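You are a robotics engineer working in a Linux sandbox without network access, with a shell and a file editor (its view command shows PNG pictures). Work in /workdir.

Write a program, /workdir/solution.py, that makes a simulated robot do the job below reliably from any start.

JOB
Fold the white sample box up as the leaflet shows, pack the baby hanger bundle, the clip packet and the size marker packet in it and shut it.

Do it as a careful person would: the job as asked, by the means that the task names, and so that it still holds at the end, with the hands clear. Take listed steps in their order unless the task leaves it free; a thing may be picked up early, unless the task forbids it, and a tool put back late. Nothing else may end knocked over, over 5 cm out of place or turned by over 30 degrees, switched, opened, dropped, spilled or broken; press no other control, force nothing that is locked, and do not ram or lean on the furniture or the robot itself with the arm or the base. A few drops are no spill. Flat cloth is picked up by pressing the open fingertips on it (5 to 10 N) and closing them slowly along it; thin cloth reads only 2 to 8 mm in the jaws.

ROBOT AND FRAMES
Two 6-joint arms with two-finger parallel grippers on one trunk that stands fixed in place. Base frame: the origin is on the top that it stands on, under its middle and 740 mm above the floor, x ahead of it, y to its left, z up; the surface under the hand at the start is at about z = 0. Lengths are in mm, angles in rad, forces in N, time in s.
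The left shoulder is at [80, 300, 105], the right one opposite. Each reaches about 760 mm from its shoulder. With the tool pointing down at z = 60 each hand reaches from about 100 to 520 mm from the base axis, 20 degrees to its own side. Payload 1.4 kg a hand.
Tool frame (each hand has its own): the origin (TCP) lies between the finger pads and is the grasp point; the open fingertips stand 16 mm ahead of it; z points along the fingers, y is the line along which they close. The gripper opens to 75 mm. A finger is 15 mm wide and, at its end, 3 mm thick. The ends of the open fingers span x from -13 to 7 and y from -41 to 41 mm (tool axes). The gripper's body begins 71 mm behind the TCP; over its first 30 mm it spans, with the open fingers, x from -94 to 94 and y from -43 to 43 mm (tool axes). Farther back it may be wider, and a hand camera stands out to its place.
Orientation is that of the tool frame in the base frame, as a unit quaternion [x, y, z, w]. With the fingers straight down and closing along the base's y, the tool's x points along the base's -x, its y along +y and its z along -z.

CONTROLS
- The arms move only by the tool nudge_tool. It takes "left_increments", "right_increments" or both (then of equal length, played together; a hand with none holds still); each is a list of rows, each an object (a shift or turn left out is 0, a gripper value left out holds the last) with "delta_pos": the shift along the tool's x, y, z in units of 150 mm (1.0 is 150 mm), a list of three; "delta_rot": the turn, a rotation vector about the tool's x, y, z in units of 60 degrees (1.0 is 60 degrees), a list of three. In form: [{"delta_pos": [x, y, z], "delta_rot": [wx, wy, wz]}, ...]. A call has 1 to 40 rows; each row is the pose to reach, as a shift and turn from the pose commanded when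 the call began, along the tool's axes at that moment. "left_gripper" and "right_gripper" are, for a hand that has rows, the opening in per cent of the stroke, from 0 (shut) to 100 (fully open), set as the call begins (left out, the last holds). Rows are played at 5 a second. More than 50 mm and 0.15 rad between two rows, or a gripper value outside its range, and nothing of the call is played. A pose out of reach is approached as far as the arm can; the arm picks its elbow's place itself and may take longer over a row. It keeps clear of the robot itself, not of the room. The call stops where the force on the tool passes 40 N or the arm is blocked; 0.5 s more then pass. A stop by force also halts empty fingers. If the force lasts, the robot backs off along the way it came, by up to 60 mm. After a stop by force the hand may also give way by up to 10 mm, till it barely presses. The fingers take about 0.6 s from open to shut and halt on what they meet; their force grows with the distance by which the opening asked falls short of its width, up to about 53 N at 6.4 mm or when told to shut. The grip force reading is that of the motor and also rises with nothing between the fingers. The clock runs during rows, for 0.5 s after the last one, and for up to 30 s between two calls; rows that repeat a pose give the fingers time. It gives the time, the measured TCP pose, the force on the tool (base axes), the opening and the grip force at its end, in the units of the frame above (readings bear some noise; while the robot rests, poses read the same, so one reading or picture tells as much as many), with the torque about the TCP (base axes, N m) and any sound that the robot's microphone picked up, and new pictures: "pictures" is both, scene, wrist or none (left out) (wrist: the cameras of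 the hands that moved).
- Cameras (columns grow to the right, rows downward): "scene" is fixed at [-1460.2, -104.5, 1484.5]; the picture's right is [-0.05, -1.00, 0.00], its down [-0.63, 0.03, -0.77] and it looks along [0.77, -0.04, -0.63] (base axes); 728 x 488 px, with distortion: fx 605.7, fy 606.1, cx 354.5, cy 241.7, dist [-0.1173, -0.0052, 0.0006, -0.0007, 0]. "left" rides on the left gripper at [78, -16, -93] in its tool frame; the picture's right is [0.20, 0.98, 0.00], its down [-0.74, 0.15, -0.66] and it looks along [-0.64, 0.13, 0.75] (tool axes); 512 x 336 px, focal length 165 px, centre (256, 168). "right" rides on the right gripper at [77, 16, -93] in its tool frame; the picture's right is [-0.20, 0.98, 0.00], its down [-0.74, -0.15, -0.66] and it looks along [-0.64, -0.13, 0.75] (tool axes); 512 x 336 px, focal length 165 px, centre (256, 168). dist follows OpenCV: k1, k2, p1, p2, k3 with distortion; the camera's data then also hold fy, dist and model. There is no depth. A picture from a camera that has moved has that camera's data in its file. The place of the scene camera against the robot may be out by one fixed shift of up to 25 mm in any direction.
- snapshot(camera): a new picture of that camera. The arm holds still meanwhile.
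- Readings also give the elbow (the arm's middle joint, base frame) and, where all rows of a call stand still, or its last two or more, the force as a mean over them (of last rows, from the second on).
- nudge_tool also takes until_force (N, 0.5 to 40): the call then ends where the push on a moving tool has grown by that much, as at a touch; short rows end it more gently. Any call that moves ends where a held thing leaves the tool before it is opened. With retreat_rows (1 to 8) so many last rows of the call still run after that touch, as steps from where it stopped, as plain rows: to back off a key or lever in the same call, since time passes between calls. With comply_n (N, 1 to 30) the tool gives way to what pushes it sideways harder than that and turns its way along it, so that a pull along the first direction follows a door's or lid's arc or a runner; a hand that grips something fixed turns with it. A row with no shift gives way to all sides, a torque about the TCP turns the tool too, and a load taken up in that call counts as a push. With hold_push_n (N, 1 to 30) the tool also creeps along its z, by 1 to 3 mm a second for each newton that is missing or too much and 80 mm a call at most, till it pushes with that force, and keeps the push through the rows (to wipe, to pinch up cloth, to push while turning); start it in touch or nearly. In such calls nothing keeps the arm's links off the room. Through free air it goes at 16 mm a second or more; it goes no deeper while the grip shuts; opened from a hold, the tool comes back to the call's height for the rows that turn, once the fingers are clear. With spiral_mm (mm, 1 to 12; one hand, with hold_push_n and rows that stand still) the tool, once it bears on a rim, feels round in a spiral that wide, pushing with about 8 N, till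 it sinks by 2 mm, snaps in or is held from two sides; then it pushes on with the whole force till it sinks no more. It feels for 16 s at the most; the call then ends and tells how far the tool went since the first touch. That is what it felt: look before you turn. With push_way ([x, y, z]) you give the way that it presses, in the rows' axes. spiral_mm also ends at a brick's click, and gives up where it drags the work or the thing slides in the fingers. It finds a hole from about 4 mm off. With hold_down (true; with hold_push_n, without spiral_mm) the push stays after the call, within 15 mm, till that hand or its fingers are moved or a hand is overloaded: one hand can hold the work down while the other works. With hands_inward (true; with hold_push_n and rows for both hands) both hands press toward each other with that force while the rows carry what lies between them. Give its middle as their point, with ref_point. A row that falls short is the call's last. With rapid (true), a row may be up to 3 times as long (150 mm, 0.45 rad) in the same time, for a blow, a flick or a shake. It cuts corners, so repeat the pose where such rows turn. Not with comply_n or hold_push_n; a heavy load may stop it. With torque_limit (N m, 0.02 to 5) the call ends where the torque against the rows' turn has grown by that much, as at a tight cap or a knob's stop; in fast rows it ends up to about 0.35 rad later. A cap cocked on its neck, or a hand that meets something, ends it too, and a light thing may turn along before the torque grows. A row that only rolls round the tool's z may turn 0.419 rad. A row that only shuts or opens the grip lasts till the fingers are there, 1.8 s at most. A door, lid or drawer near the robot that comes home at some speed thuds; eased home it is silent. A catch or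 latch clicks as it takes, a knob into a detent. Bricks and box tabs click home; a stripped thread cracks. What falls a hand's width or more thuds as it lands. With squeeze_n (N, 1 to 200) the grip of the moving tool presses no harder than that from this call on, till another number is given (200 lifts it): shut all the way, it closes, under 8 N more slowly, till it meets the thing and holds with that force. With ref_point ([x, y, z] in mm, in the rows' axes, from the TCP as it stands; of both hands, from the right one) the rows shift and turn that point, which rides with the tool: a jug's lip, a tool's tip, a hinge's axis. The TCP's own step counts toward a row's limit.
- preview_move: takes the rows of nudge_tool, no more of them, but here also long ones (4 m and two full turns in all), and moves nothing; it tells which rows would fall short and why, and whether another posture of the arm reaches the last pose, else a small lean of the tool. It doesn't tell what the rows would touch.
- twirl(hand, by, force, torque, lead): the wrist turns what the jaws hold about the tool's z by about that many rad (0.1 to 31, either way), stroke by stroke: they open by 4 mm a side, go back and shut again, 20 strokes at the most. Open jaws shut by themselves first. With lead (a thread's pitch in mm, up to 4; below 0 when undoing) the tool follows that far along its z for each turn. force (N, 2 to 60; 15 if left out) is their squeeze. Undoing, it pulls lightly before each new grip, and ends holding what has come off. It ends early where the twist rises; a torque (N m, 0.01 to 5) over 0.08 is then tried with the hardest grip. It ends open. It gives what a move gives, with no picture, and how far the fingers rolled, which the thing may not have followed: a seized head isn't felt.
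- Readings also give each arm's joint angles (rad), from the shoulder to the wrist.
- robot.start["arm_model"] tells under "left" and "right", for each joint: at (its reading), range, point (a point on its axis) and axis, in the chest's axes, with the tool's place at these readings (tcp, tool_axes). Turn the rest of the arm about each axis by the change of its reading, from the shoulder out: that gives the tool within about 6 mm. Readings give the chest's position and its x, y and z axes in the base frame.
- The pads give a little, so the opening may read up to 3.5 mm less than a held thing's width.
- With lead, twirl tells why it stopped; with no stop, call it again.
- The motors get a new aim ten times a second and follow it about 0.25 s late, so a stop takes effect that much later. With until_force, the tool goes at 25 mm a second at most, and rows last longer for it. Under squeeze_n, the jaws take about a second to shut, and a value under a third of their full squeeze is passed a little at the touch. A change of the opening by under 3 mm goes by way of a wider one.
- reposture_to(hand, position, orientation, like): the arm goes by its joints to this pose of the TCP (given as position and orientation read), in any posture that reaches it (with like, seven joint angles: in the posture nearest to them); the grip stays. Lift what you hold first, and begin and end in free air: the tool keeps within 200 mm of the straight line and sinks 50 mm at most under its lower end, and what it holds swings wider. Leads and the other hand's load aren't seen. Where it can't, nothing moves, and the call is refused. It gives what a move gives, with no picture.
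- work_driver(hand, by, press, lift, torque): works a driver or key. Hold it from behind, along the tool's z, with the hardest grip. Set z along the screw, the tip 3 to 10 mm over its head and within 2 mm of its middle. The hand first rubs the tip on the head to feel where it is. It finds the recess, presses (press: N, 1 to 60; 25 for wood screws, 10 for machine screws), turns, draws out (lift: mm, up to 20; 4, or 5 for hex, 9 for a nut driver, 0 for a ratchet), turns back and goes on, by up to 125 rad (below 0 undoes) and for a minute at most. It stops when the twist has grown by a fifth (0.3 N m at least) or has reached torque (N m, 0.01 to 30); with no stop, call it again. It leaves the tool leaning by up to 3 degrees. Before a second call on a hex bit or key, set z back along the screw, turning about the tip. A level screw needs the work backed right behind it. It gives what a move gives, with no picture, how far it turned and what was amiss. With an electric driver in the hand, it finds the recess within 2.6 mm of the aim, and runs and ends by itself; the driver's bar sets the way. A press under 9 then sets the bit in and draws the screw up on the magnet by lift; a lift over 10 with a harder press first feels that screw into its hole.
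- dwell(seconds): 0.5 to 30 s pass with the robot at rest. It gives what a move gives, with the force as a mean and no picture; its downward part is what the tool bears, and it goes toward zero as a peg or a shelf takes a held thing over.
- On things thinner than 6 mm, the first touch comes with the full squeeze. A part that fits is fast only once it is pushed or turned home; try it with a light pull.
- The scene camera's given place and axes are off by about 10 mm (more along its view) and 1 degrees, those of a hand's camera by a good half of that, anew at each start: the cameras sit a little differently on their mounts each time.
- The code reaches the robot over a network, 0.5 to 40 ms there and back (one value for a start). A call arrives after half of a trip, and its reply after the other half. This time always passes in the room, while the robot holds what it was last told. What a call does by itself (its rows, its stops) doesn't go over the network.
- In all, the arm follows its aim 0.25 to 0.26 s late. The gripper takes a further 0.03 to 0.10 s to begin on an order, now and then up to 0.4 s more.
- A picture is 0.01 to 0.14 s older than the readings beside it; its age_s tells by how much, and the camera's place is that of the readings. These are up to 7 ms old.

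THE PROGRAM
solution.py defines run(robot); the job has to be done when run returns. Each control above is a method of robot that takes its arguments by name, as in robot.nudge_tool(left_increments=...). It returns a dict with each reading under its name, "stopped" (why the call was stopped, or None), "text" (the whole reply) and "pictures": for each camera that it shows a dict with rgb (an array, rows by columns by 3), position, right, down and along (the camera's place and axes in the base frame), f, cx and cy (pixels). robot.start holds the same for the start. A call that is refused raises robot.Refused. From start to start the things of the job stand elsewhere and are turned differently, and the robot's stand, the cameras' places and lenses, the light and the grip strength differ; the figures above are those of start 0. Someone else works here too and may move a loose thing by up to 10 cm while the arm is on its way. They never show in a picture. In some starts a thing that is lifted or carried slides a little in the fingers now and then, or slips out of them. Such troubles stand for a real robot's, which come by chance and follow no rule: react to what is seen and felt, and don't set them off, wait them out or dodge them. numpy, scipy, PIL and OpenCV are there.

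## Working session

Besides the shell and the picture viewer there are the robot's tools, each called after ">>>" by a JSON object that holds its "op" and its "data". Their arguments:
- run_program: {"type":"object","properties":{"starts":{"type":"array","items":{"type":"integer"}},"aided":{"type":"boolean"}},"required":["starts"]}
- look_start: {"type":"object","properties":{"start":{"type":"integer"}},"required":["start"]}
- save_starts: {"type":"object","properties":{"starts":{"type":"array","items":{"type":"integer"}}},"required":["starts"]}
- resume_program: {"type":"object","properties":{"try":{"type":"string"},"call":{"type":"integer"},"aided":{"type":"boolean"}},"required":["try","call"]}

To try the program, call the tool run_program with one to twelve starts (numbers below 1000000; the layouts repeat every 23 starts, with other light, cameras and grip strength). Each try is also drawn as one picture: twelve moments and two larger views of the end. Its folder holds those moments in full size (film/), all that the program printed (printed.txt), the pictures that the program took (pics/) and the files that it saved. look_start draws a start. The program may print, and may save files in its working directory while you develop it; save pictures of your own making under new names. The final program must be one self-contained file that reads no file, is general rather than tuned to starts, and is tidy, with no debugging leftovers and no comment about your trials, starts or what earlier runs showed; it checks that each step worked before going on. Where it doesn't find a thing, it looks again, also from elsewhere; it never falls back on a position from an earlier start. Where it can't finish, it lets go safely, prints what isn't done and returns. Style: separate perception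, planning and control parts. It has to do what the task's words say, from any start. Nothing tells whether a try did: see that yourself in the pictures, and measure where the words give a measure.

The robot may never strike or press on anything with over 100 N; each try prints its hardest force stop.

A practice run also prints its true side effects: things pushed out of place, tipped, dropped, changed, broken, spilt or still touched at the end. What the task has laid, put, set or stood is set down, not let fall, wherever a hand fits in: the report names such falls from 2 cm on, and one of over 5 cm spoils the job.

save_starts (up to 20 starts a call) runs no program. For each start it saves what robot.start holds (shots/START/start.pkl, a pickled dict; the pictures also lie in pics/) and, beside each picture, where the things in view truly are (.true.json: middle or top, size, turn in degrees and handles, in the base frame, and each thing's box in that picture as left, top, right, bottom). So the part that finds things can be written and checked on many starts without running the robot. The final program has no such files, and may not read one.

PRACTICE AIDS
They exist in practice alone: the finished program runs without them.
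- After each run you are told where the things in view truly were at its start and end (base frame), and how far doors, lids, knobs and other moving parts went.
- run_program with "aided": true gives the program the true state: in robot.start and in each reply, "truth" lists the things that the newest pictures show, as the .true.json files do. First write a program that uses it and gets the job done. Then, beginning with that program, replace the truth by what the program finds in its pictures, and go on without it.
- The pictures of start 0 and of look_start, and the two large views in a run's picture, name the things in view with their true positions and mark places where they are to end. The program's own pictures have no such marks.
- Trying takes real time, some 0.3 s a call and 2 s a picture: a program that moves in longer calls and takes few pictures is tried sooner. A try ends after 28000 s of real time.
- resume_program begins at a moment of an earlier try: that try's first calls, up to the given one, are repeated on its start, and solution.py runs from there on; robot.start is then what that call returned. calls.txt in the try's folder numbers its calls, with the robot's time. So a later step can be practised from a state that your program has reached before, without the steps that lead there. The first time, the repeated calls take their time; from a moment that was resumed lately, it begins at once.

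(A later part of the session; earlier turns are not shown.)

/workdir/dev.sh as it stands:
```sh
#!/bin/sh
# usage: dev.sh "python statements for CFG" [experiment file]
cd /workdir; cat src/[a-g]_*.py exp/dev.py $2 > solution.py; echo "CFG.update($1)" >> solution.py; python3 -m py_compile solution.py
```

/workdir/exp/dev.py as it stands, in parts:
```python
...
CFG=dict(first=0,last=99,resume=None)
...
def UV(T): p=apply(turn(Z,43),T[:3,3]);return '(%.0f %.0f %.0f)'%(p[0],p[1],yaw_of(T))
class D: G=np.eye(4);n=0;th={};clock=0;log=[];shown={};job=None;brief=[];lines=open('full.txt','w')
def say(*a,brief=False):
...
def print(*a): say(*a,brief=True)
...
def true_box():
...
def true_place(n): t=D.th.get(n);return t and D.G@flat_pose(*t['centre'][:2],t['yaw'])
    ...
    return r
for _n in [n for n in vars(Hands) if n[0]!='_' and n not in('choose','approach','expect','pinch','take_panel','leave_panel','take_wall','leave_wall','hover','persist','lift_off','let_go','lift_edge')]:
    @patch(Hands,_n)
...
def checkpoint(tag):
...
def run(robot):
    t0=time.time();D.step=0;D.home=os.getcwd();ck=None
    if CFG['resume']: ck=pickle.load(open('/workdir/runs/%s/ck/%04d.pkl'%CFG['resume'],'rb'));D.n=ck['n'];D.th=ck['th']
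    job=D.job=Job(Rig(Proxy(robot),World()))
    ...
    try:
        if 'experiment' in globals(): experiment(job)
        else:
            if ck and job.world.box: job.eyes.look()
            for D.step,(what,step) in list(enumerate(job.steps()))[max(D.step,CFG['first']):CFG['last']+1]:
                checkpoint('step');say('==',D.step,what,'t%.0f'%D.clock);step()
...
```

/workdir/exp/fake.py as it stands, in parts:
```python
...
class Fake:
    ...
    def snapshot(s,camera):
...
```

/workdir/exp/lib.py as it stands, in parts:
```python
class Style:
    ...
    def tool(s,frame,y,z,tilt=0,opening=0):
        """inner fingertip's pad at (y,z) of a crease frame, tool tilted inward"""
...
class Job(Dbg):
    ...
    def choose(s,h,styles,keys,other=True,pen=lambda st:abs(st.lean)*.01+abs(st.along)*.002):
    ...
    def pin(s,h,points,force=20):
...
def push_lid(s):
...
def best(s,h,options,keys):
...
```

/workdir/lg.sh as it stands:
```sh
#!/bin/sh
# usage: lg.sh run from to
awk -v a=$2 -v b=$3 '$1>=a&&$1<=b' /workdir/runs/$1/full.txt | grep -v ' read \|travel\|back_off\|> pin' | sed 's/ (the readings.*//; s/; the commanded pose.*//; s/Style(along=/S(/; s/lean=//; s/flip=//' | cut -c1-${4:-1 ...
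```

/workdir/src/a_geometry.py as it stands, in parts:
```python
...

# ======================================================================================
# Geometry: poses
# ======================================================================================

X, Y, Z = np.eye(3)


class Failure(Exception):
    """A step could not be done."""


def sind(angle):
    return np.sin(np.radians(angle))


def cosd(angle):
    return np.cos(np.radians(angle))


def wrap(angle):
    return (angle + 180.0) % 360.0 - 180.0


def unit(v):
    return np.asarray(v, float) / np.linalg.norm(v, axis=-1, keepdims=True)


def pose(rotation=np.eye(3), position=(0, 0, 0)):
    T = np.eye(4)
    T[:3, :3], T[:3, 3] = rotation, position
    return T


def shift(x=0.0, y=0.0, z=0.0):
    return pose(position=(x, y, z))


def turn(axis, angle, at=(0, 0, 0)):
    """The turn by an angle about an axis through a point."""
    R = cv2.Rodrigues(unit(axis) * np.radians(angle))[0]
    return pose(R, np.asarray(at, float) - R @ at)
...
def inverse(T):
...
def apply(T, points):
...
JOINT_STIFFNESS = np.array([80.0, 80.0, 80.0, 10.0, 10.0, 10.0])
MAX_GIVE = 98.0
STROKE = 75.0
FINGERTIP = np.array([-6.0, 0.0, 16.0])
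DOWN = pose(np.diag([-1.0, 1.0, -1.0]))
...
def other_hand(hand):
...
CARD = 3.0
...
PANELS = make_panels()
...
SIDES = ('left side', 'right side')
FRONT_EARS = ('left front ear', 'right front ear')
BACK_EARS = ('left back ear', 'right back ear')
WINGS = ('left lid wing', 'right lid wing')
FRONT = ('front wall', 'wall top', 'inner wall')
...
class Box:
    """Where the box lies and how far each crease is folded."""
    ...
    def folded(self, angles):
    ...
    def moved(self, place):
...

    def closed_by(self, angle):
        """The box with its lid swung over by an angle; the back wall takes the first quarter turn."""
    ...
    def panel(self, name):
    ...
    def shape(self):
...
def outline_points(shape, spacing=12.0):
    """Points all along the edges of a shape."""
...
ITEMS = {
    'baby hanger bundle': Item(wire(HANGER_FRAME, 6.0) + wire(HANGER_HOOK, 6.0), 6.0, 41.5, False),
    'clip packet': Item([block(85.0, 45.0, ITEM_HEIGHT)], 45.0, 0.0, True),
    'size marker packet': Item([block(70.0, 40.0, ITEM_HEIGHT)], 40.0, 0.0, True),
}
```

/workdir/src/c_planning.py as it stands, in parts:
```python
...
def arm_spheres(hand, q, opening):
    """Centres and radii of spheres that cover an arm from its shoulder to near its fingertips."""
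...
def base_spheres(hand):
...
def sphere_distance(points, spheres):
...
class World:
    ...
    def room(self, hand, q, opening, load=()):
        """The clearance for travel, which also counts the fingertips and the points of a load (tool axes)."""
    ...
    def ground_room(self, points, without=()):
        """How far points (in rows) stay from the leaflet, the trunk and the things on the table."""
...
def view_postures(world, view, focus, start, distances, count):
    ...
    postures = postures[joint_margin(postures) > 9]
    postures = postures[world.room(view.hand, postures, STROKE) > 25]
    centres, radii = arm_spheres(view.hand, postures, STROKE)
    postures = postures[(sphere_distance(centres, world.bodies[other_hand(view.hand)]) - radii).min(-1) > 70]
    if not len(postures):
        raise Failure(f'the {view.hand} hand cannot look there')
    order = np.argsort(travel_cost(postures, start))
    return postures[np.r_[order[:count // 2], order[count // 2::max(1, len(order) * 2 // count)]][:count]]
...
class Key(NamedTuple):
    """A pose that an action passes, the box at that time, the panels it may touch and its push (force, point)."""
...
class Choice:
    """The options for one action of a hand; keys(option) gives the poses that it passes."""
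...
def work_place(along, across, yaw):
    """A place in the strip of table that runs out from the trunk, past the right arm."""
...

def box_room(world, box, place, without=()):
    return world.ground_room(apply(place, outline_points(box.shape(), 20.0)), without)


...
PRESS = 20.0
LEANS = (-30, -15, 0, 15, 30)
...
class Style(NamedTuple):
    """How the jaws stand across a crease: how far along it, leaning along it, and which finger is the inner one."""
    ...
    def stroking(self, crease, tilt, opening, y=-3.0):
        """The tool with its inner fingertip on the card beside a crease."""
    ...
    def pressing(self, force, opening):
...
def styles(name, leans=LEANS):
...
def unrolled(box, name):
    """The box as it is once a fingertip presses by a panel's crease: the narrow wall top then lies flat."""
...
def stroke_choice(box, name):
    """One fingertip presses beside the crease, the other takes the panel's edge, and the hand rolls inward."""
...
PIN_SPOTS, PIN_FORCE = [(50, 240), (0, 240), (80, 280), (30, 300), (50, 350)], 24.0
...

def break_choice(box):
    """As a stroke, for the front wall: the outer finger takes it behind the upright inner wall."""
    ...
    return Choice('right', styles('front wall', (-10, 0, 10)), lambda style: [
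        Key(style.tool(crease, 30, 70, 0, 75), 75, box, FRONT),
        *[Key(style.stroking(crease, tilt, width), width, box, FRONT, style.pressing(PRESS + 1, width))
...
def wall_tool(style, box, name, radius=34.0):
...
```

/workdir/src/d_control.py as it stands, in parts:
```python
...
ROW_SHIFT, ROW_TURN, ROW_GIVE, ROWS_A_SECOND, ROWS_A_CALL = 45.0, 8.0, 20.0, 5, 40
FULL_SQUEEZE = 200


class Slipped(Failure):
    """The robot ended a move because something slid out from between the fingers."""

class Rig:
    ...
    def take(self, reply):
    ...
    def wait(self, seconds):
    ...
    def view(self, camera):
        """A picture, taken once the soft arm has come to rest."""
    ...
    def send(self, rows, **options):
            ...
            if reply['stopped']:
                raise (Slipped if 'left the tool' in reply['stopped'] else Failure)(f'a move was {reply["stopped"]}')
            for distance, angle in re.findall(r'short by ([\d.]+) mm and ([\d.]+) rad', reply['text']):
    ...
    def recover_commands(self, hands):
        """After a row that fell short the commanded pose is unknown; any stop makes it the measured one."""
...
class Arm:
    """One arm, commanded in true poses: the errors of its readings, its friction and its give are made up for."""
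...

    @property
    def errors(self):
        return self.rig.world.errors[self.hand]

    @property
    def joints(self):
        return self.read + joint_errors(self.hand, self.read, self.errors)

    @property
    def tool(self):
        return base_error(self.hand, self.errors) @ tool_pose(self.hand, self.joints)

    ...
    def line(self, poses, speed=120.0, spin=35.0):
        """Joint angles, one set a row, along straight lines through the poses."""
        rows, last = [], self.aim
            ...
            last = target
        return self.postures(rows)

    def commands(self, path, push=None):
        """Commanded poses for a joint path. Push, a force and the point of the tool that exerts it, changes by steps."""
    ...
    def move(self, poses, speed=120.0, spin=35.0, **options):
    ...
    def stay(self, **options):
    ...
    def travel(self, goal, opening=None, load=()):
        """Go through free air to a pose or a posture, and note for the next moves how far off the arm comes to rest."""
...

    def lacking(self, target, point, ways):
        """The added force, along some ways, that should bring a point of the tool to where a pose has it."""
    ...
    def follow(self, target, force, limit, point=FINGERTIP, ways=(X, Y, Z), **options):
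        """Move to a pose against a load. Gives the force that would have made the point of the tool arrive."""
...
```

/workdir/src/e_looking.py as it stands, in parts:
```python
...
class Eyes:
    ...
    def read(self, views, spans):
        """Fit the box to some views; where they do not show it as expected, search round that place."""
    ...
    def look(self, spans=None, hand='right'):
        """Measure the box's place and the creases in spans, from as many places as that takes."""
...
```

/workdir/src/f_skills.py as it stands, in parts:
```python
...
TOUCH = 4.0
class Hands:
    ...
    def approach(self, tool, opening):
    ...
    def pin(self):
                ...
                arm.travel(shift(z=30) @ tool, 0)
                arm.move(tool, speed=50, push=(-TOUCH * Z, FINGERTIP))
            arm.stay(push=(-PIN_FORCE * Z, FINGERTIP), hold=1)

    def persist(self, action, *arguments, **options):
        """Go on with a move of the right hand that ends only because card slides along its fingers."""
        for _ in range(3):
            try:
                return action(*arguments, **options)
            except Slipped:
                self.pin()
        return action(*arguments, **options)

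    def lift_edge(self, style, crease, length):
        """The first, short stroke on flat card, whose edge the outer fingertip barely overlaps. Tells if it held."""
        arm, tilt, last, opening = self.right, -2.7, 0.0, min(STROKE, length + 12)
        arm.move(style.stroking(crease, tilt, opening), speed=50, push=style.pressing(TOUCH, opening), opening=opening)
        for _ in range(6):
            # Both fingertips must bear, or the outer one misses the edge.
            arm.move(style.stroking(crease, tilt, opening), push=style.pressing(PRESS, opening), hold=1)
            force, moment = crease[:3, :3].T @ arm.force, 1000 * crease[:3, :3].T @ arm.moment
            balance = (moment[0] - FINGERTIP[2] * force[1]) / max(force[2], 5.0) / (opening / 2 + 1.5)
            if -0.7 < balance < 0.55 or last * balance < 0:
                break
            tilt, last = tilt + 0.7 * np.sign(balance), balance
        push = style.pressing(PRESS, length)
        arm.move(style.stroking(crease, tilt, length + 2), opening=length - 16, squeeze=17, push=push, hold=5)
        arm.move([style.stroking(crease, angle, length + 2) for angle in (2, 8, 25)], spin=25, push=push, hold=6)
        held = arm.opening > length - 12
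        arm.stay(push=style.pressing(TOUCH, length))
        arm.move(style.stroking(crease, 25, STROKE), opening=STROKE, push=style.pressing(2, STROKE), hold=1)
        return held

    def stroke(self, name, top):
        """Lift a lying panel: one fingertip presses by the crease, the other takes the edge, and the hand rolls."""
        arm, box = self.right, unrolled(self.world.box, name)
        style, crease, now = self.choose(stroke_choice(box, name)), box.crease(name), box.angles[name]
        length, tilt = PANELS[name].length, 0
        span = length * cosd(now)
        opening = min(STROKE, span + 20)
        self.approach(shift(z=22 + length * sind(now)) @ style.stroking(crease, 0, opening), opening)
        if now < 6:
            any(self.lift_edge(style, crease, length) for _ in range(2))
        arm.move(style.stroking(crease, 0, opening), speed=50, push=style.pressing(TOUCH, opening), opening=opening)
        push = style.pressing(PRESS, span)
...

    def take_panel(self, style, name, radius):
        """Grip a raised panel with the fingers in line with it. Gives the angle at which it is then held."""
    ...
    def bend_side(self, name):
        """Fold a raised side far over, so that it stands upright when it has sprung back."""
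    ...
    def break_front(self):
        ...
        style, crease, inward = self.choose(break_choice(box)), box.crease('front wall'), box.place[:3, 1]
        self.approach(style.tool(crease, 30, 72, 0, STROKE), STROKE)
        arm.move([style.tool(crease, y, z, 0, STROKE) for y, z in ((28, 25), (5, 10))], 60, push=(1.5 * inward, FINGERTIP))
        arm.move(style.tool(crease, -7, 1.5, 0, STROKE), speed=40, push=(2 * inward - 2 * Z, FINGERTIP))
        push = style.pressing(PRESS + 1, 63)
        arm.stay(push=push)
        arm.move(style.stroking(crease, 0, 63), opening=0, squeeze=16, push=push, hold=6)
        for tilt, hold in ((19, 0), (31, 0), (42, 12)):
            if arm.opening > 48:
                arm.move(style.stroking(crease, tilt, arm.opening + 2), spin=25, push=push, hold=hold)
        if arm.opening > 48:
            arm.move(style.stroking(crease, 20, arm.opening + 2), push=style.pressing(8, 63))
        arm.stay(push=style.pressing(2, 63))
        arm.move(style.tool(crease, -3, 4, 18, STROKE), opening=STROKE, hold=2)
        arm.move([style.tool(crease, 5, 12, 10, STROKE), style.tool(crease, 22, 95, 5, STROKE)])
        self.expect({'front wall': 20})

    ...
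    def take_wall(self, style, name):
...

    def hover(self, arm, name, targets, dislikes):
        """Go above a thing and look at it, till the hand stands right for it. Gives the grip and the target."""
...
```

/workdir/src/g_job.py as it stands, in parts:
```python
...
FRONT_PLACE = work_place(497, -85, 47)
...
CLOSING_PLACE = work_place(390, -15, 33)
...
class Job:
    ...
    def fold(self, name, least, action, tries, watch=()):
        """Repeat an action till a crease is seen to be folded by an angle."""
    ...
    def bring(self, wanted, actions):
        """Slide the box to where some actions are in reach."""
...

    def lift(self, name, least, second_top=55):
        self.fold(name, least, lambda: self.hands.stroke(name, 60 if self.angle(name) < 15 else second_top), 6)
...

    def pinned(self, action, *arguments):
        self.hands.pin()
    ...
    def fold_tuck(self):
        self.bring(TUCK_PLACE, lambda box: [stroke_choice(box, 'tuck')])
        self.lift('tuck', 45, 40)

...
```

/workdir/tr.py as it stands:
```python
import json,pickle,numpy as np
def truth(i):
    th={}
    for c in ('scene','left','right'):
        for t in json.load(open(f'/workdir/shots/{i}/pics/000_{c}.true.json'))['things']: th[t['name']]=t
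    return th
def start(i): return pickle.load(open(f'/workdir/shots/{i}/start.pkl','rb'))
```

```bash
cd /workdir
python3 - <<'E'
import re
def sub(f,a,b,n=1):
    s=open(f).read();assert s.count(a)>=1,(f,a);assert n!=1 or s.count(a)==1,(f,a,s.count(a));open(f,'w').write(s.replace(a,b))
open('/workdir/ed.py','w').write('''def sub(f,a,b,n=1):
    f=__import__('glob').glob('/workdir/src/'+f+'_*.py')[0] if len(f)==1 else f
    s=open(f).read();assert s.count(a)>=1,(f,a);assert n!=1 or s.count(a)==1,(f,a,s.count(a));open(f,'w').write(s.replace(a,b))
def cut(f,a,b,new):
    f=__import__('glob').glob('/workdir/src/'+f+'_*.py')[0] if len(f)==1 else f
    s=open(f).read();assert s.count(a)==1,(f,a,s.count(a));i=s.index(a);j=s.index(b,i+1) if b else len(s);open(f,'w').write(s[:i]+new+s[j:])
''')
E
python3 - <<'E'
from ed import *
sub('a','MAX_GIVE = 98.0','MAX_GIVE = 90.0')
sub('d','''class Slipped(Failure):
    """The robot ended a move because something slid out from between the fingers."""''','''class Stopped(Failure):
    """The robot ended a move at a jolt, or because something slid out from between the fingers."""''')
sub('d',"raise (Slipped if 'left the tool' in reply['stopped'] else Failure)(f'a move was {reply[\"stopped\"]}')","raise Stopped(f'a move was {reply[\"stopped\"]}')")
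sub('d','FULL_SQUEEZE = 200','WRIST_LAG = 0.085\nFULL_SQUEEZE = 200')
sub('d','''"""Joint angles, one set a row, along straight lines through the poses."""''','''"""Joint angles, one set a row, along straight lines through the poses; the sluggish wrist is sent ahead."""''')
sub('d','''        return self.postures(rows)

''','''        path = self.postures(rows)
        path[:-1, 3:] += WRIST_LAG * ROWS_A_SECOND * np.diff(path[:, 3:], axis=0)
        return path

''')
sub('d','''    def lacking(self''','''    def land(self, target, way):
        """Set the fingertips down gently. They stay where they first touch, so a miss along a way is made good in the air."""
        offset = np.zeros(3)
        for attempt in range(3):
            if attempt:
                self.move([shift(z=12) @ self.aim, shift(*offset + 9 * Z) @ target], speed=60)
            self.move([shift(*offset + height * Z) @ target for height in (5, -3)], speed=40)
            miss = (apply(self.tool, FINGERTIP) - apply(target, FINGERTIP)) @ way
            if abs(miss) < 2.2:
                break
            offset -= 0.8 * miss * way

    def lacking(self''')
# planning
sub('c','''    postures = postures[world.room(view.hand, postures, STROKE) > 25]
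    centres, radii = arm_spheres(view.hand, postures, STROKE)
    postures = postures[(sphere_distance(centres, world.bodies[other_hand(view.hand)]) - radii).min(-1) > 70]
''','''    centres, radii = arm_spheres(view.hand, postures, STROKE)
    apart = (sphere_distance(centres, world.bodies[other_hand(view.hand)]) - radii)[:, :-3].min(-1)
    spare = np.minimum(world.room(view.hand, postures, STROKE) - 25, (apart - 70) / 2)
    postures = postures[spare > (0 if (spare > 0).sum() > 5 else -15)]
''')
sub('c','''def box_room(world, box, place, without=()):
    return world.ground_room(apply(place, outline_points(box.shape(), 20.0)), without)
''','''def base_room(points):
    """How far the raised ones among some points of the box stay from the right arm's base."""
    return np.min(sphere_distance(points, base_spheres('right')), where=points[:, 2] > 12, initial=1e3)


def box_room(world, box, place, without=()):
    points = apply(place, outline_points(box.shape(), 20.0))
    return min(world.ground_room(points, without), base_room(points))


def lifting_cost(world, box, name):
    """How hard it is to lift a side where the box lies."""
    swept = np.vstack([apply(box.place, outline_points(box.folded({name: angle}).shape())) for angle in (20, 45, 70, 100, 130)])
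    return stroke_choice(box, name).best(world)[0] + max(0.0, 20 - base_room(swept))
''')
sub('c','''        Key(style.tool(crease, 30, 70, 0, 75), 75, box, FRONT),''','''        Key(style.tool(crease, behind_inner_wall(box), 70, 0, 75), 75, box, FRONT),''')
sub('c','''def break_choice(box):''','''def behind_inner_wall(box):
    """Where the inner fingertip is, from the front wall's crease, when the outer one just clears the inner wall."""
    edge = apply(inverse(box.crease('front wall')) @ box.panel('inner wall'), (0, PANELS['inner wall'].length, 0))
    return max(25.0, edge[1] + 12 - STROKE)


def break_choice(box):''')
# skills
sub('f','''                arm.move(tool, speed=50, push=(-TOUCH * Z, FINGERTIP))
            arm.stay(push=(-PIN_FORCE * Z, FINGERTIP), hold=1)''','''                arm.move(shift(z=-8) @ tool, speed=35)
            arm.move(tool, push=(-PIN_FORCE * Z, FINGERTIP), hold=1)''')
cut('f','    def persist(self','    def take_panel','''    def persist(self, action, *arguments, **options):
        """Go on with a move of the right hand that is stopped only because card snaps or slides along its fingers."""
        pinned = self.left.pushing
        for _ in range(3):
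            try:
                return action(*arguments, **options)
            except Stopped:
                if pinned:
                    self.pin()
        return action(*arguments, **options)

    def level(self, style, crease, tilt, opening):
        """Tilt the pressing hand till both fingertips bear, or the outer one would miss a flat edge. Gives the tilt."""
        arm, last = self.right, 0.0
        for _ in range(6):
            arm.move(style.stroking(crease, tilt, opening), push=style.pressing(PRESS, opening), hold=1)
            force, moment = crease[:3, :3].T @ arm.force, 1000 * crease[:3, :3].T @ arm.moment
            balance = (moment[0] - FINGERTIP[2] * force[1]) / max(force[2], 5.0) / (opening / 2 + 1.5)
            if -0.7 < balance < 0.55 or last * balance < 0:
                break
            tilt, last = tilt + 0.7 * np.sign(balance), balance
        return tilt

    def roll_up(self, style, crease, length, now, top):
        """One fingertip presses by a crease, the other takes the panel's edge, and the hand rolls inward.
        Tells whether the edge stayed on the finger."""
        arm, span, flat = self.right, length * cosd(now), now < 15
        opening, tilt = min(STROKE, span + 12 + now / 2), -2.7 * flat
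        push, held = style.pressing(PRESS, span), False
        arm.stay(opening=opening)
        arm.land(style.stroking(crease, tilt, opening), crease[:3, 1])
        with contextlib.suppress(Stopped):
            if flat:
                tilt = self.level(style, crease, tilt, opening)
            else:
                arm.stay(push=push)
            self.persist(arm.move, style.stroking(crease, tilt, span + (2 if flat else -8)), opening=0, squeeze=17,
                         push=push, hold=5)
            if flat and arm.opening > span - 14:
                tilt = min(top, 25)
                arm.move([style.stroking(crease, angle, span + 2) for angle in (2, 8, tilt)], spin=25, push=push)
            held = arm.opening > (span - 14 if flat else 1)
            while held and tilt < (top if arm.opening > 12 else 38):
                tilt = min(top if arm.opening > 12 else 38, tilt + 20)
                arm.move(style.stroking(crease, tilt, arm.opening + 2, -1), spin=25, push=push)
                held = arm.opening > 1
            self.rig.wait(2 if held else 0.5)
            if held and arm.opening < 12:
                tilt = -3
                arm.move(style.stroking(crease, tilt, 3), spin=25, push=(-TOUCH * Z, FINGERTIP))
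            arm.stay(push=style.pressing(TOUCH, arm.opening))
        arm.move(style.tool(crease, -3, 9, tilt, STROKE), opening=STROKE, speed=70, hold=1)
        arm.move([style.tool(crease, -5, 25, 0.7 * tilt, STROKE), style.tool(crease, -3, 25 if top < 30 else length + 20, 0, STROKE)])
        return held

    def stroke(self, name, top=58):
        """Lift a lying panel further. A short stroke first raises the edge of flat card, so that it can be taken well."""
        box, length = unrolled(self.world.box, name), PANELS[name].length
        style, crease, now = self.choose(stroke_choice(box, name)), box.crease(name), box.angles[name]
        self.approach(style.tool(crease, -3, 22 + length * sind(now), 0, STROKE), STROKE)
        if now < 8:
            any(self.roll_up(style, crease, length, 0, 27) for _ in range(2))
        self.roll_up(style, crease, length, max(now, 8), top)
        self.world.box = box.folded({name: 35 if now < 15 else max(now + 5, 58)})

''')
sub('f','''        self.approach(style.tool(crease, 30, 72, 0, STROKE), STROKE)
        arm.move([style.tool(crease, y, z, 0, STROKE) for y, z in ((28, 25), (5, 10))], 60, push=(1.5 * inward, FINGERTIP))
''','''        self.approach(style.tool(crease, behind_inner_wall(box), 72, 0, STROKE), STROKE)
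        arm.move(style.tool(crease, behind_inner_wall(box), 20, 0, STROKE), speed=60)
        arm.move(style.tool(crease, 5, 10, 0, STROKE), speed=60, push=(1.5 * inward, FINGERTIP))
''')
sub('f','''        arm.move(style.stroking(crease, 0, 63), opening=0, squeeze=16, push=push, hold=6)
        for tilt, hold in ((19, 0), (31, 0), (42, 12)):
            if arm.opening > 48:
                arm.move(style.stroking(crease, tilt, arm.opening + 2), spin=25, push=push, hold=hold)
        if arm.opening > 48:
            arm.move(style.stroking(crease, 20, arm.opening + 2), push=style.pressing(8, 63))
        arm.stay(push=style.pressing(2, 63))
        arm.move(style.tool(crease, -3, 4, 18, STROKE), opening=STROKE, hold=2)
        arm.move([style.tool(crease, 5, 12, 10, STROKE), style.tool(crease, 22, 95, 5, STROKE)])
''','''        self.persist(arm.move, style.stroking(crease, 0, 63), opening=0, squeeze=16, push=push, hold=6)
        with contextlib.suppress(Stopped):
            for tilt, hold in ((19, 0), (31, 0), (42, 12)):
                if arm.opening > 48:
                    arm.move(style.stroking(crease, tilt, arm.opening + 2), spin=25, push=push, hold=hold)
            if arm.opening > 48:
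                arm.move(style.stroking(crease, 20, arm.opening + 2), push=style.pressing(8, 63))
            arm.stay(push=style.pressing(2, 63))
        arm.move(style.tool(crease, -3, 6, 18, STROKE), opening=STROKE, hold=2)
        arm.move([style.tool(crease, 8, 14, 10, STROKE), style.tool(crease, 22, 95, 5, STROKE)])
''')
cut('g','    def lift(self','    def pinned','''    def lift(self, name, least):
        self.fold(name, least, lambda: self.hands.stroke(name), 6)

    def fold_sides(self):
        """Lift the sides that are in reach, so that the box can be slid by them to where the rest is in reach."""
        costs = {name: lifting_cost(self.world, self.world.box, name) for name in SIDES}
        self.lift(min(SIDES, key=costs.get), 48)
        self.bring(FRONT_PLACE, sides_choices)
        for name in sorted(SIDES, key=self.angle):
            self.lift(name, 48)
        for name in SIDES:
            self.fold(name, 84, lambda: self.hands.bend_side(name), 3)

    def crease_inner_wall(self):
        def stroke():
            self.bring(FRONT_PLACE, front_choices)
            self.hands.stroke('inner wall')

        self.fold('inner wall', 55, stroke, 7)

''')
sub('g',"self.lift('tuck', 45, 40)","self.lift('tuck', 55)")
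sub('/workdir/exp/dev.py',"'lift_edge')","'roll_up','level')")
E
sed -n 320,370p exp/lib.py; cat all.sh; sed -n 1,69p exp/fake.py | head -30
```

```text
def both(s,moves,hold=1):
    rows={h:s.arms[h].commands(p,push) for h,(p,push) in moves.items()};n=max(map(len,rows.values()))+hold;o={}
    for h,r in rows.items():
        r+=r[-1:]*(n-len(r));steps=[inverse(s.arms[h].command)@T for T in r]
        o[h+'_increments']=[{'delta_pos':(T[:3,3]/150).tolist(),'delta_rot':(np.degrees(rotation_vector(T[:3,:3]))/60).tolist()} for T in steps]
    s.take(s.robot.nudge_tool(**o))
    for h,r in rows.items(): s.arms[h].command=r[-1]
def best(s,h,options,keys):
    c,o,det=Plans(h,options,keys).best(s.w);print('  best',h,o,'%.1f'%c,'m',I(det[0]),'c',I(det[1]));return o
def close_a(s):
    b=s.see();a0=b.angles['back wall'];P=b.place;L,R=s.arms['left'],s.arms['right']
    ig=['front wall','inner wall','wall top','left front ear','right front ear']
    st=best(s,'right',[Style(a,l,f) for a in (-60,-30,0,30) for l in (-45,-30,-15,0,15,30,45) for f in (0,1)],lambda st:[(wall_tool(b,'front wall',st),10,lid_state(b,a),ig) for a in (a0,60,90,118)]+[(shift(*-30*P[:3,1])@wall_tool(b,'front wall',st,72),30,lid_state(b,118),ig)])
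    s.travel('right',wall_tool(b,'front wall',st,80),36,squeeze_n=200);s.move('right',wall_tool(b,'front wall',st),speed=60);s.grip('right',0,hold=5,squeeze_n=25);s.tell('grip')
    b=s.see();P=b.place
    def TL(o,a,off=1.5):
        x,yaw,roll,p0,p1=o;k=np.clip((a-a0)/(135-a0),0,1)
        return pointing(P,apply(lid_state(b,a).panel('tuck'),(x,18,-off)),p0+(p1-p0)*k,yaw,roll)
    h='left';o=best(s,h,list(itertools.product((20,35),(0,-15),(-100,-70,70,100),(15,30,45),(30,40,50))),lambda o:[(TL(o,a0,22),0,b)]+[(TL(o,a),0,lid_state(b,a)) for a in (a0,60,90,118,135)])
    s.travel(h,TL(o,a0,22),0,squeeze_n=200);s.tell('behind',h);F=np.zeros(3)
    def go(angles,F):
        for a in angles:
            n=lid_state(b,a).panel('tuck')[:3,2]
            F=s.follow(h,TL(o,a),n*np.dot(F,n),ways=(n,),speed=90,limit=5,hold=1);s.tell(f'lid{a}',h);print('    F',P[:3,:3].T@F)
        return F
    F=go((a0+5,50,65,80,92,104,112,118),F)
    s.grip('right',30,hold=1,squeeze_n=200);s.move('right',[wall_tool(b,'front wall',st,72),shift(*(-P[:3,1]*110))@wall_tool(b,'front wall',st,72)]);s.tell('away')
    F=go((127,135),F);s.snap('scene');s.tell('a')
    if type(s.robot).__name__=='Fake': s.th['back wall']['now']=90;s.th['lid']['now']=45
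def close_b(s):
    b=s.see();P=b.place;L,R=s.arms['left'],s.arms['right'];a1=b.angles['back wall']+b.angles['lid'];t0=b.angles['tuck'];h='right';Rm=P[:3,:3]
    def TR(o,a,th,tilt,off=1.5,dy=0):
        x,l,r=o[:3];return pose(Rm,apply(lid_state(b,a).folded({'tuck':th}).panel('tuck'),(x,32,-off))+Rm[:,1]*dy)@turn(X,tilt)@turn(Y,l)@turn(Z,r-90)@DOWN@shift(*-NOSE)
    o=best(s,h,list(itertools.product((-50,-35),(-30,-20,-10,0),(-30,0,30),(-10,-25),(12,))),lambda o:[(TR(o,a1,t0,o[3],20),0,lid_state(b,a1)),(TR(o,a1,t0,o[3]),0,lid_state(b,a1)),(TR(o,158,t0,0),0,lid_state(b,158)),(TR(o,158,110,o[4]),0,lid_state(b,158),['tuck','lid'],(Rm[:,1]*7,NOSE)),(TR(o,170,104,o[4]),0,lid_state(b,170),['tuck','lid'],(Rm[:,1]*7,NOSE))])
    s.travel(h,TR(o,a1,t0,o[3],22),0);s.tell('above');n=b.panel('tuck')[:3,2]
    F=s.follow(h,TR(o,a1+3,t0,o[3]),n*1.5,NOSE,ways=(n,),speed=50,limit=4,hold=1);s.tell('on')
    s.move('left',shift(*(Z*22+Rm[:,1]*25))@L.aim);s.tell('off','left');s.w.box=lid_state(b,a1+3)
    ol=best(s,'left',list(itertools.product((-15,),(58,65),(0,),(0,))),lambda o:[(pointing(P,apply(P,(o[0],y,40)),*o[1:]),70,s.w.box) for y in (125,105)])
    SL=lambda y:pointing(P,apply(P,(ol[0],y,40)),*ol[1:])
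    s.travel('left',SL(125),70);s.move('left',SL(96),speed=50,hold=1);s.tell('stop','left')
    for a in (148,158):
        n=lid_state(b,a).panel('tuck')[:3,2]
        F=s.follow(h,TR(o,a,t0,o[3]*(158-a)/23),-Z*abs(F[2]),NOSE,ways=(Z,),speed=60,limit=4,hold=1);s.tell(f'a{a}');print('    F',Rm.T@F)
    ways=np.array([Rm[:,1],Z])
    for a,th,tilt in ((158,72,4),(158,86,8),(158,100,12),(158,112,12),(158,112,12),(164,108,12),(170,104,12)):
        dy=(apply(inverse(P)@L.tool,FINGERTIP)[1]-96)
        path=R.line([TR(o,a,th,tilt,dy=dy)],40,25);path+=path[-1:]*(3-len(path))
        both(s,{'right':(path,(F,NOSE)),'left':([L.goal+L.offsets]*3,(-Rm[:,1]*max(0,F@Rm[:,1]-1),FINGERTIP))})
        dy=(apply(inverse(P)@L.tool,FINGERTIP)[1]-96);miss=apply(TR(o,a,th,tilt,dy=dy),NOSE)-apply(R.tool,NOSE)
        F=F+ways.T@np.linalg.solve(ways@compliance(h,R.joints,NOSE)@ways.T,ways@miss);s.tell(f'a{a} t{th}');print('    F',Rm.T@F,'dy %.1f'%dy)
    s.snap('scene');s.tell('b')
#!/bin/sh
export OPENBLAS_NUM_THREADS=1
echo $* | tr ' ' '\n' | xargs -P2 -I{} sh -c 'python3 exp/fake.py {} blind > v/o{}.txt 2>&1'
for k in $*; do echo "$k: $(grep -v '^[0-9]* END' v/o$k.txt | cut -c1-110 | tail -4 | tr '\n' '|') high: $(grep -a -B3 'choice \([4-9]\|[0-9][0-9][0-9]*\)\.' v/fake$k/full.txt | grep -a '>\|choice' | grep -av '> pin\|> rest' | awk '/>/{a=$3" "$4" "$5} /choice/{if ($3>=4) printf "%s:%s; ",a,$3}')"; done
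# kinematic stand-in robot with rendered pictures: python3 exp/fake.py START [blind]
import sys,os,traceback,copy;sys.path.insert(0,'/workdir')
k=int(sys.argv[1]);blind='blind' in sys.argv;os.makedirs(f'/workdir/v/fake{k}',exist_ok=True);os.chdir(f'/workdir/v/fake{k}')
import solution as S,numpy as np,cv2
from solution import *
from tr import truth,start
print=S._print
def P(t): return flat_pose(*t['centre'][:2],t['yaw'])
class Fake:
    class Refused(Exception): pass
    def __init__(s):
        s.start=dict(start(k));t=truth(k);s.r={a:b for a,b in s.start.items() if a!='pictures'};s.r['stopped']=None;s.r['text']=''
        s.box=Box(P(t['white sample box']));s.leaflet=P(t['leaflet']) if 'leaflet' in t else work_place(500,260,-43);s.items={n:P(t[n]) for n in ITEMS}
        rg=np.random.default_rng(k);s.err={h:USUAL_ERRORS+rg.uniform(-1.8,1.8,18)*ERROR_SPREAD*(not blind) for h in HANDS};s.mount={};s.cmd={}
        for h in HANDS:
            s.cmd[h]=s.T(h);p=s.start['pictures'][h];s.mount[h]=inverse(s.T(h))@pose(Rotation.from_matrix(np.stack([p['right'],p['down'],p['along']],1)).as_matrix(),p['position'])
    def T(s,h): return pose(Rotation.from_quat(s.r[h+'_orientation']).as_matrix(),s.r[h+'_position'])
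    def out(s):
        if S.D.job and (S.D.step>0 or S.CFG['resume']): w=S.D.job.world;s.box=w.box;s.items|=w.items
        tr=[dict(name='white sample box',centre=s.box.place[:3,3],yaw=yaw_of(s.box.place),tilt=0)]+[dict(name=n,now=a) for n,a in s.box.angles.items()]+[dict(name=n,centre=T[:3,3],yaw=yaw_of(T)) for n,T in (s.items|{'leaflet':s.leaflet}).items()]
        return dict(s.r,truth=tr)
    def snapshot(s,camera):
        o=s.out();p=dict(s.start['pictures'][camera])
        if camera in HANDS and not blind:
            G=s.T(camera)@s.mount[camera];p.update(position=G[:3,3],right=G[:3,0],down=G[:3,1],along=G[:3,2])
            q=joints_for(camera,s.T(camera));E=s.err[camera];C=base_error(camera,E)@tool_pose(camera,q+joint_errors(camera,q,E))@s.mount[camera]@small_motion(E[6:12])
            g=np.stack(np.meshgrid(np.arange(512),np.arange(336)),-1).reshape(-1,2);rays=unit(np.c_[(g-(255.5,167.5))/p['f'],np.ones(len(g))])@C[:3,:3].T
            d=np.where(rays[:,2]<0,-C[2,3]/rays[:,2],1e5);im=np.where((d<1500)[:,None],(72,90,104),(60,55,45)).astype(float)
            col={'baby hanger bundle':(150,75,102),'clip packet':(70,125,80),'size marker packet':(190,110,56)}
            for sh,c in [(placed_shape(s.box.place,s.box.shape()),(205,200,182)),(placed_shape(s.leaflet,LEAFLET),(205,200,182))]+[(placed_shape(T,ITEMS[n].shape),col[n]) for n,T in s.items.items()]:
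```

```bash
cd /workdir && python3 - <<'E'
from ed import *
sub('f','min(STROKE, span + 12 + now / 2)','min(STROKE, span + 12 + min(now, 8))')
cut('a','    def closed_by','    def crease','''    @property
    def swing(self):
        """How far the lid has turned in all, from lying flat behind the box (0) to shut (180)."""
        return self.angles['back wall'] + self.angles['lid']

    def swung(self, swing):
        """The box with its lid swung further over; the back wall goes first, till it stands upright."""
        wall = min(90.0, swing - self.angles['lid'])
        return self.folded({'back wall': wall, 'lid': swing - wall})

''')
sub('c','''

# ======================================================================================
# Planning: the things to pack''','''

# ======================================================================================
# Planning: shutting the lid
# ======================================================================================

# How far the lid has swung when the right hand lets go of the front wall, when it takes the lid over from the left,
# while it bends the tuck, and when the tuck's edge is inside.
SWING_FREE, SWING_OVER, SWING_BEND, SWING_IN = 118.0, 136.0, 152.0, 167.0
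TUCK_BENT = 112.0
LID_PARTS = ('lid', 'tuck')


class LidWay(NamedTuple):
    """The left fingertips on the tuck's outer face, pointing forward over the box and ever more downward."""
    along: float
    yaw: float
    roll: float
    pitches: tuple

    def tool(self, box, swing, off=0.0):
        point = apply(box.swung(swing).panel('tuck'), (self.along, 18, -CARD / 2 - off))
        pitch = np.interp(swing, (30, SWING_OVER), self.pitches)
        return (pose(box.place[:3, :3], point) @ turn(Z, self.yaw) @ turn(X, pitch - 90) @ turn(Z, self.roll - 90)
                @ DOWN @ shift(*-FINGERTIP))


def lid_swings(box):
    return np.linspace(box.swing + 5, SWING_FREE, max(2, int((SWING_FREE - box.swing) / 12) + 1))


def lid_choice(box):
    ways = itertools.product((35, 55), (0, -15), (-100, -70, 70, 100), itertools.product((15, 30, 45), (30, 40, 50)))
    return Choice('left', [LidWay(*each) for each in ways], lambda way: [
        Key(way.tool(box, box.swing, 24), 0, box),
        *[Key(way.tool(box, swing), 0, box.swung(swing)) for swing in np.linspace(box.swing, SWING_OVER, 5)]])


def anchor_tools(style, box):
    """The right hand on the front wall while the lid comes over, and its way out from under the lid."""
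    above = wall_tool(style, box, 'front wall', 74)
    return [wall_tool(style, box, 'front wall'), above, shift(*-105 * box.place[:3, 1]) @ above]


def anchor_choice(box):
    touched, late = FRONT + FRONT_EARS, box.swung(SWING_FREE)
    return Choice('right', styles('front wall', (-45, *LEANS, 45)), lambda style: [
        Key(wall_tool(style, box, 'front wall', 84), 36, box, touched),
        *[Key(tool, 28, late, touched) for tool in anchor_tools(style, box)]], Style.dislike)


def corner_grip(style, box, swing, tuck, wider=0.0, off=0.0):
    """The tool and its opening with one fingertip on the lid and one on the tuck, astride their crease."""
    frame, state = box.crease('front wall'), box.folded({'back wall': 90.0, 'lid': swing - 90, 'tuck': tuck})
    inner = apply(inverse(frame) @ state.panel('lid'), (0, PANELS['lid'].length - 33, -CARD / 2 - off))
    way = apply(inverse(frame) @ state.panel('tuck'), (0, 26, -CARD / 2)) + off * (inverse(frame) @ state.panel('lid'))[:3, 2] * -1 - inner
    opening = min(STROKE, np.linalg.norm(way) + wider)
    return style.tool(frame, *inner[1:], np.degrees(np.arctan2(way[2], way[1])), opening), opening


def corner_choice(box):
    tuck = box.angles['tuck']
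    steps = [(SWING_OVER, tuck, 20, 22), (SWING_OVER, tuck, 20, 0), (SWING_BEND, TUCK_BENT, 0, 0), (SWING_IN, TUCK_BENT, 0, 0)]
    return Choice('right', [Style(*each) for each in itertools.product((20, 40, 60), (-45, *LEANS, 45), (0, 1))], lambda style: [
        Key(*corner_grip(style, box, *step), box.swung(step[0]), LID_PARTS) for step in steps], Style.dislike)


def closing_choices(box):
    return [anchor_choice(box), lid_choice(box), corner_choice(box)]


# ======================================================================================
# Planning: the things to pack''')
E
./dev.sh "last=11"; cat v/h.py; ls runs/058_start12/ck | head -3; cat > v/t.py <<'E'
E
cat v/h.py - > v/t.py <<'E'
w=CK('runs/058_start12',74) if False else None
E
true
```

```text
import os;os.chdir('/workdir/v');import sys;sys.path.insert(0,'/workdir/v');sys.path.insert(0,'/workdir')
from solution import *
import solution as S;print=S._print
def CK(folder,n=None):
    folder=folder if '/' in folder else '/workdir/runs/'+folder
    f=sorted(glob.glob(folder+'/ck/*'));f=[x for x in f if n is None or int(x[-8:-4])<=n][-1]
    ck=pickle.load(open(f,'rb'));w=World();set_state(w,ck['world']);D.th=ck['th'];D.G=ck['G']
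    for h,a in ck['arms'].items(): w.bodies[h]=standing_spheres(h,a['read']+joint_errors(h,a['read'],w.errors[h]),a['opening'])
    return w,ck
def why(c,w,n=3):
    q=joints_for(c.hand,c.tools);m=joint_margin(q);K=c.key_costs(w)
    for i in np.argsort(K.sum(1)+c.dislikes-1e-3*m.min(1))[:n]:
        print(c.options[i],'cost',K[i],'margin',m[i].round());k=m[i].argmin();print('    q',np.degrees(q[i,k]).round(),'clear',[int(w.clearance(c.hand,q[i,k],key.opening,key.box,key.touched)) for k,key in enumerate(c.keys) if m[i,k]>-80],'own',self_clearance(c.hand,q[i]).round())
def overlay(v,w,boxes,scale=2,names=None):
    im=cv2.resize(v.rgb[...,::-1].copy(),None,fx=scale,fy=scale,interpolation=cv2.INTER_CUBIC);C=v.camera(w.errors)
    for b,col in zip(boxes,((0,0,255),(0,255,0),(255,0,0))):
        e=Edges(v,C,b.frames(),w.leaflet)
        for p,o in zip(e.pixels,e.outline): cv2.circle(im,tuple(((p+.5)*scale).astype(int)),2 if o else 1,col,-1)
    cv2.putText(im,str(v.n),(5,20),0,.7,(0,255,255),2);return im
def sheet(ims,name='/workdir/v/o.png',cols=2):
    ims=ims+[np.zeros_like(ims[0])]*(-len(ims)%cols);cv2.imwrite(name,np.vstack([np.hstack(ims[i:i+cols]) for i in range(0,len(ims),cols)]))
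0001.pkl
0074.pkl
0081.pkl
```

```bash
cd /workdir && python3 - <<'E'
from ed import *
cut('c','''    frame, state = box.crease('front wall'), box.folded({'back wall': 90.0''','    opening = min(STROKE, np.linalg','''    frame, state = box.crease('front wall'), box.folded({'back wall': 90.0, 'lid': swing - 90, 'tuck': tuck})
    lid, flap = (inverse(frame) @ state.panel(name) for name in LID_PARTS)
    inner = apply(lid, (0, PANELS['lid'].length - 33, -CARD / 2))
    way = apply(flap, (0, 26, -CARD / 2)) - inner
    inner = inner - off * lid[:3, 2]
''')
E
./dev.sh "last=11"; export OPENBLAS_NUM_THREADS=1; cat v/h.py - > v/t.py <<'E'
w,ck=CK('058_start12',74);w.items={}
done=dict.fromkeys(SIDES+FRONT+FRONT_EARS+WINGS,89.5)|dict.fromkeys(BACK_EARS,84)|{'tuck':67,'back wall':32}
b=Box(np.eye(4),done);cs=closing_choices(b)
for u in (370,400,430,460,490):
  for v in (-45,-10):
    print(u,v,end=': ')
    for yaw in (15,25,35,47,58):
        P=work_place(u,v,yaw);print(' | ',*['%.1f'%min(99,c.best(w,P,alone=True)[0]) for c in cs],'r%.0f'%box_room(w,b,P),end='')
    print()
w.box=b.moved(work_place(400,-15,33));why(corner_choice(w.box),w)
E
python3 - < v/t.py
```

```text
370 -45:  |  0.2 0.1 0.4 r24 |  0.5 0.1 0.6 r16 |  0.3 0.1 1.3 r2 |  0.3 18.0 6.9 r-20 |  0.1 27.5 12.7 r-41
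370 -10:  |  0.1 0.1 0.3 r24 |  0.1 0.1 0.3 r38 |  0.2 0.0 0.5 r36 |  0.1 16.5 1.0 r15 |  0.1 25.8 4.0 r-7
400 -45:  |  0.2 0.3 0.4 r40 |  0.2 0.2 0.5 r27 |  0.2 0.1 1.2 r9 |  0.1 15.7 8.6 r-15 |  0.1 24.6 15.1 r-34
400 -10:  |  0.1 0.3 0.3 r18 |  0.1 0.1 0.3 r34 |  0.1 0.1 0.5 r44 |  0.2 5.5 1.3 r17 |  0.2 18.7 8.6 r-12
430 -45:  |  0.1 0.4 0.4 r39 |  0.1 0.2 0.5 r39 |  0.2 0.1 1.3 r17 |  0.2 1.0 8.7 r-15 |  0.7 10.3 99.0 r-25
430 -10:  |  0.1 0.4 0.3 r9 |  0.2 0.2 0.4 r33 |  0.2 0.1 0.5 r49 |  0.2 0.1 3.3 r19 |  1.2 1.3 9.5 r-15
460 -45:  |  0.2 99.0 0.4 r30 |  0.2 99.0 0.5 r50 |  0.3 99.0 1.6 r25 |  1.1 2.0 9.4 r-12 |  2.0 0.7 99.0 r-18
460 -10:  |  0.2 99.0 0.3 r2 |  0.2 1.5 0.5 r30 |  0.4 0.2 0.7 r52 |  0.2 0.1 6.9 r21 |  7.7 0.1 99.0 r-19
490 -45:  |  0.3 99.0 0.5 r20 |  0.4 99.0 0.6 r57 |  0.2 99.0 3.3 r33 |  6.7 99.0 99.0 r-12 |  7.1 99.0 99.0 r-19
490 -10:  |  0.3 99.0 0.3 r-6 |  0.4 99.0 0.5 r25 |  0.3 99.0 0.9 r54 |  0.2 99.0 8.6 r21 |  11.3 12.9 99.0 r-30
Style(along=20, lean=45, flip=1) cost [0. 0. 0. 0.] margin [30. 33. 19. 14.]
    q [-41.   6. 117.  74.  52. -68.] clear [39, 31, 26, 19] own [60. 63. 65. 76.]
Style(along=20, lean=30, flip=1) cost [0.  0.  0.  0.3] margin [23. 27. 13.  8.]
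    q [-33.  11. 108.  80.  41. -63.] clear [55, 39, 37, 24] own [76. 79. 81. 90.]
Style(along=40, lean=45, flip=1) cost [0.  0.  0.  0.2] margin [25. 28. 13. 10.]
    q [-45.   7. 117.  78.  51. -74.] clear [50, 36, 29, 19] own [57. 60. 62. 73.]
```

```bash
cd /workdir && python3 - <<'E'
from ed import *
cut('c','def corner_grip','def closing_choices','''def corner_grip(style, box, wider=0.0, off=0.0):
    """The tool and its opening with one fingertip on the lid and one on the tuck, astride their crease."""
    frame = box.crease('front wall')
    lid, tuck = (inverse(frame) @ box.panel(name) for name in ('lid', 'tuck'))
    inner = apply(lid, (0, PANELS['lid'].length - 33, -CARD / 2))
    way = apply(tuck, (0, 26, -CARD / 2)) - inner
    opening = min(STROKE, np.linalg.norm(way) + wider)
    return style.tool(frame, *(inner - off * lid[:3, 2])[1:], np.degrees(np.arctan2(way[2], way[1])), opening), opening


def corner_choice(box):
    over, bent = box.swung(SWING_OVER), box.folded({'tuck': TUCK_BENT})
    steps = [(over, 20, 22), (over, 20), (bent.swung(SWING_BEND),), (bent.swung(SWING_IN),)]
    return Choice('right', [Style(*each) for each in itertools.product((20, 40, 60), LEANS, (0, 1))], lambda style: [
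        Key(*corner_grip(style, *step), step[0]) for step in steps], Style.dislike)


''')
sub('c',"LID_PARTS = ('lid', 'tuck')\n","")
sub('f','''    def hover(self''','''    def push_lid(self):
        """The left hand swings the lid over while the right one holds the box, and stays on it."""
        box, force = self.world.box, np.zeros(3)
        style, way = self.choose(anchor_choice(box)), self.choose(lid_choice(box))
        self.take_wall(style, 'front wall')
        self.left.travel(way.tool(box, box.swing, 24), 0)
        for swing in (*lid_swings(box), (SWING_FREE + SWING_OVER) / 2, SWING_OVER):
            normal = box.swung(swing).panel('tuck')[:3, 2]
            force = self.left.follow(way.tool(box, swing), normal * (force @ normal), 5, ways=(normal,), speed=90, hold=1)
            self.world.box = box.swung(swing)
            if swing == SWING_FREE:
                self.right.stay(opening=30, hold=1)
                self.right.move(anchor_tools(style, box)[1:])

    def tuck_in(self):
        """The right hand takes the lid over, bends the tuck between its fingers and lowers it into the box."""
        arm, box = self.right, self.world.box
        style, forward = self.choose(corner_choice(box)), -box.place[:3, 1]
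        push = (0.6 * forward - 1.3 * Z, FINGERTIP)
        self.approach(*corner_grip(style, box, 18, 22))
        arm.move(corner_grip(style, box, 18, -8)[0], speed=50, push=push)
        self.left.move(shift(*30 * Z - 20 * forward) @ self.left.aim, speed=70)
        self.left.move(shift(*10 * Z - 70 * forward) @ self.left.aim)
        box = box.swung(SWING_BEND)
        arm.move(corner_grip(style, box, 18)[0], speed=50, spin=20, push=push, hold=1)
        for angle in np.linspace(box.angles['tuck'], TUCK_BENT, 4):
            box = box.folded({'tuck': angle})
            tool, opening = corner_grip(style, box)
            arm.move(tool, speed=40, spin=20, opening=opening, push=push, hold=1)
        for swing in (160, SWING_IN):
            arm.move(corner_grip(style, box.swung(swing))[0], speed=40, spin=20, push=push, hold=1)
        self.world.box = box.swung(SWING_IN)

    def hover(self''')
sub('/workdir/exp/dev.py','''    if CFG['resume']: ck=''','''    resumed=robot.start['clock']>1
    if CFG['resume'] and resumed: ck=''')
sub('/workdir/exp/dev.py',"if 'experiment' in globals(): experiment(job)","if 'experiment' in globals() and resumed: experiment(job)")
sub('/workdir/exp/dev.py',"max(D.step,CFG['first']):CFG['last']+1]","max(D.step,CFG['first']):(CFG.get('rlast',99) if resumed else CFG['last'])+1]")
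E
cat > exp/y1.py <<'E'
def experiment(job):
    w,rig,H=job.world,job.rig,job.hands
    rig.recover_commands(['right']);D.th={k:v for k,v in D.th.items() if k=='leaflet'}
    rig.take(rig.robot.snapshot(camera='scene'));H.right.stay(opening=30,hold=2);H.right.move(shift(z=55)@H.right.aim)
    for c in('scene','right','left'): rig.robot.snapshot(camera=c)
    say({n:t['now'] for n,t in D.th.items() if 'now' in t},[(n,UV(true_place(n))) for n in ITEMS if n in D.th])
    w.box=true_box().folded({n:v for n,v in (dict.fromkeys(SIDES+FRONT+FRONT_EARS+WINGS+BACK_EARS,88)|{'tuck':58}).items() if n not in D.th})
    w.items={n:true_place(n) for n in ITEMS if n in D.th}
    job.eyes.look({'back wall':20,'tuck':20});job.bring(CLOSING_PLACE,closing_choices)
    checkpoint('a');H.push_lid();job.eyes.look({'back wall':20,'lid':30,'tuck':15});checkpoint('b');H.tuck_in();rig.view('scene');rig.view('right')
E
./dev.sh "last=11,resume=('058_start12',74)" exp/y1.py; (timeout 300 python3 exp/fake.py 12 blind 2>&1 | tail -5)
```

```text
399 LIMIT right [11.4 -4.6] ['tip']
442 END
442 sim 821 real 39 cpu 39 mem 140
```

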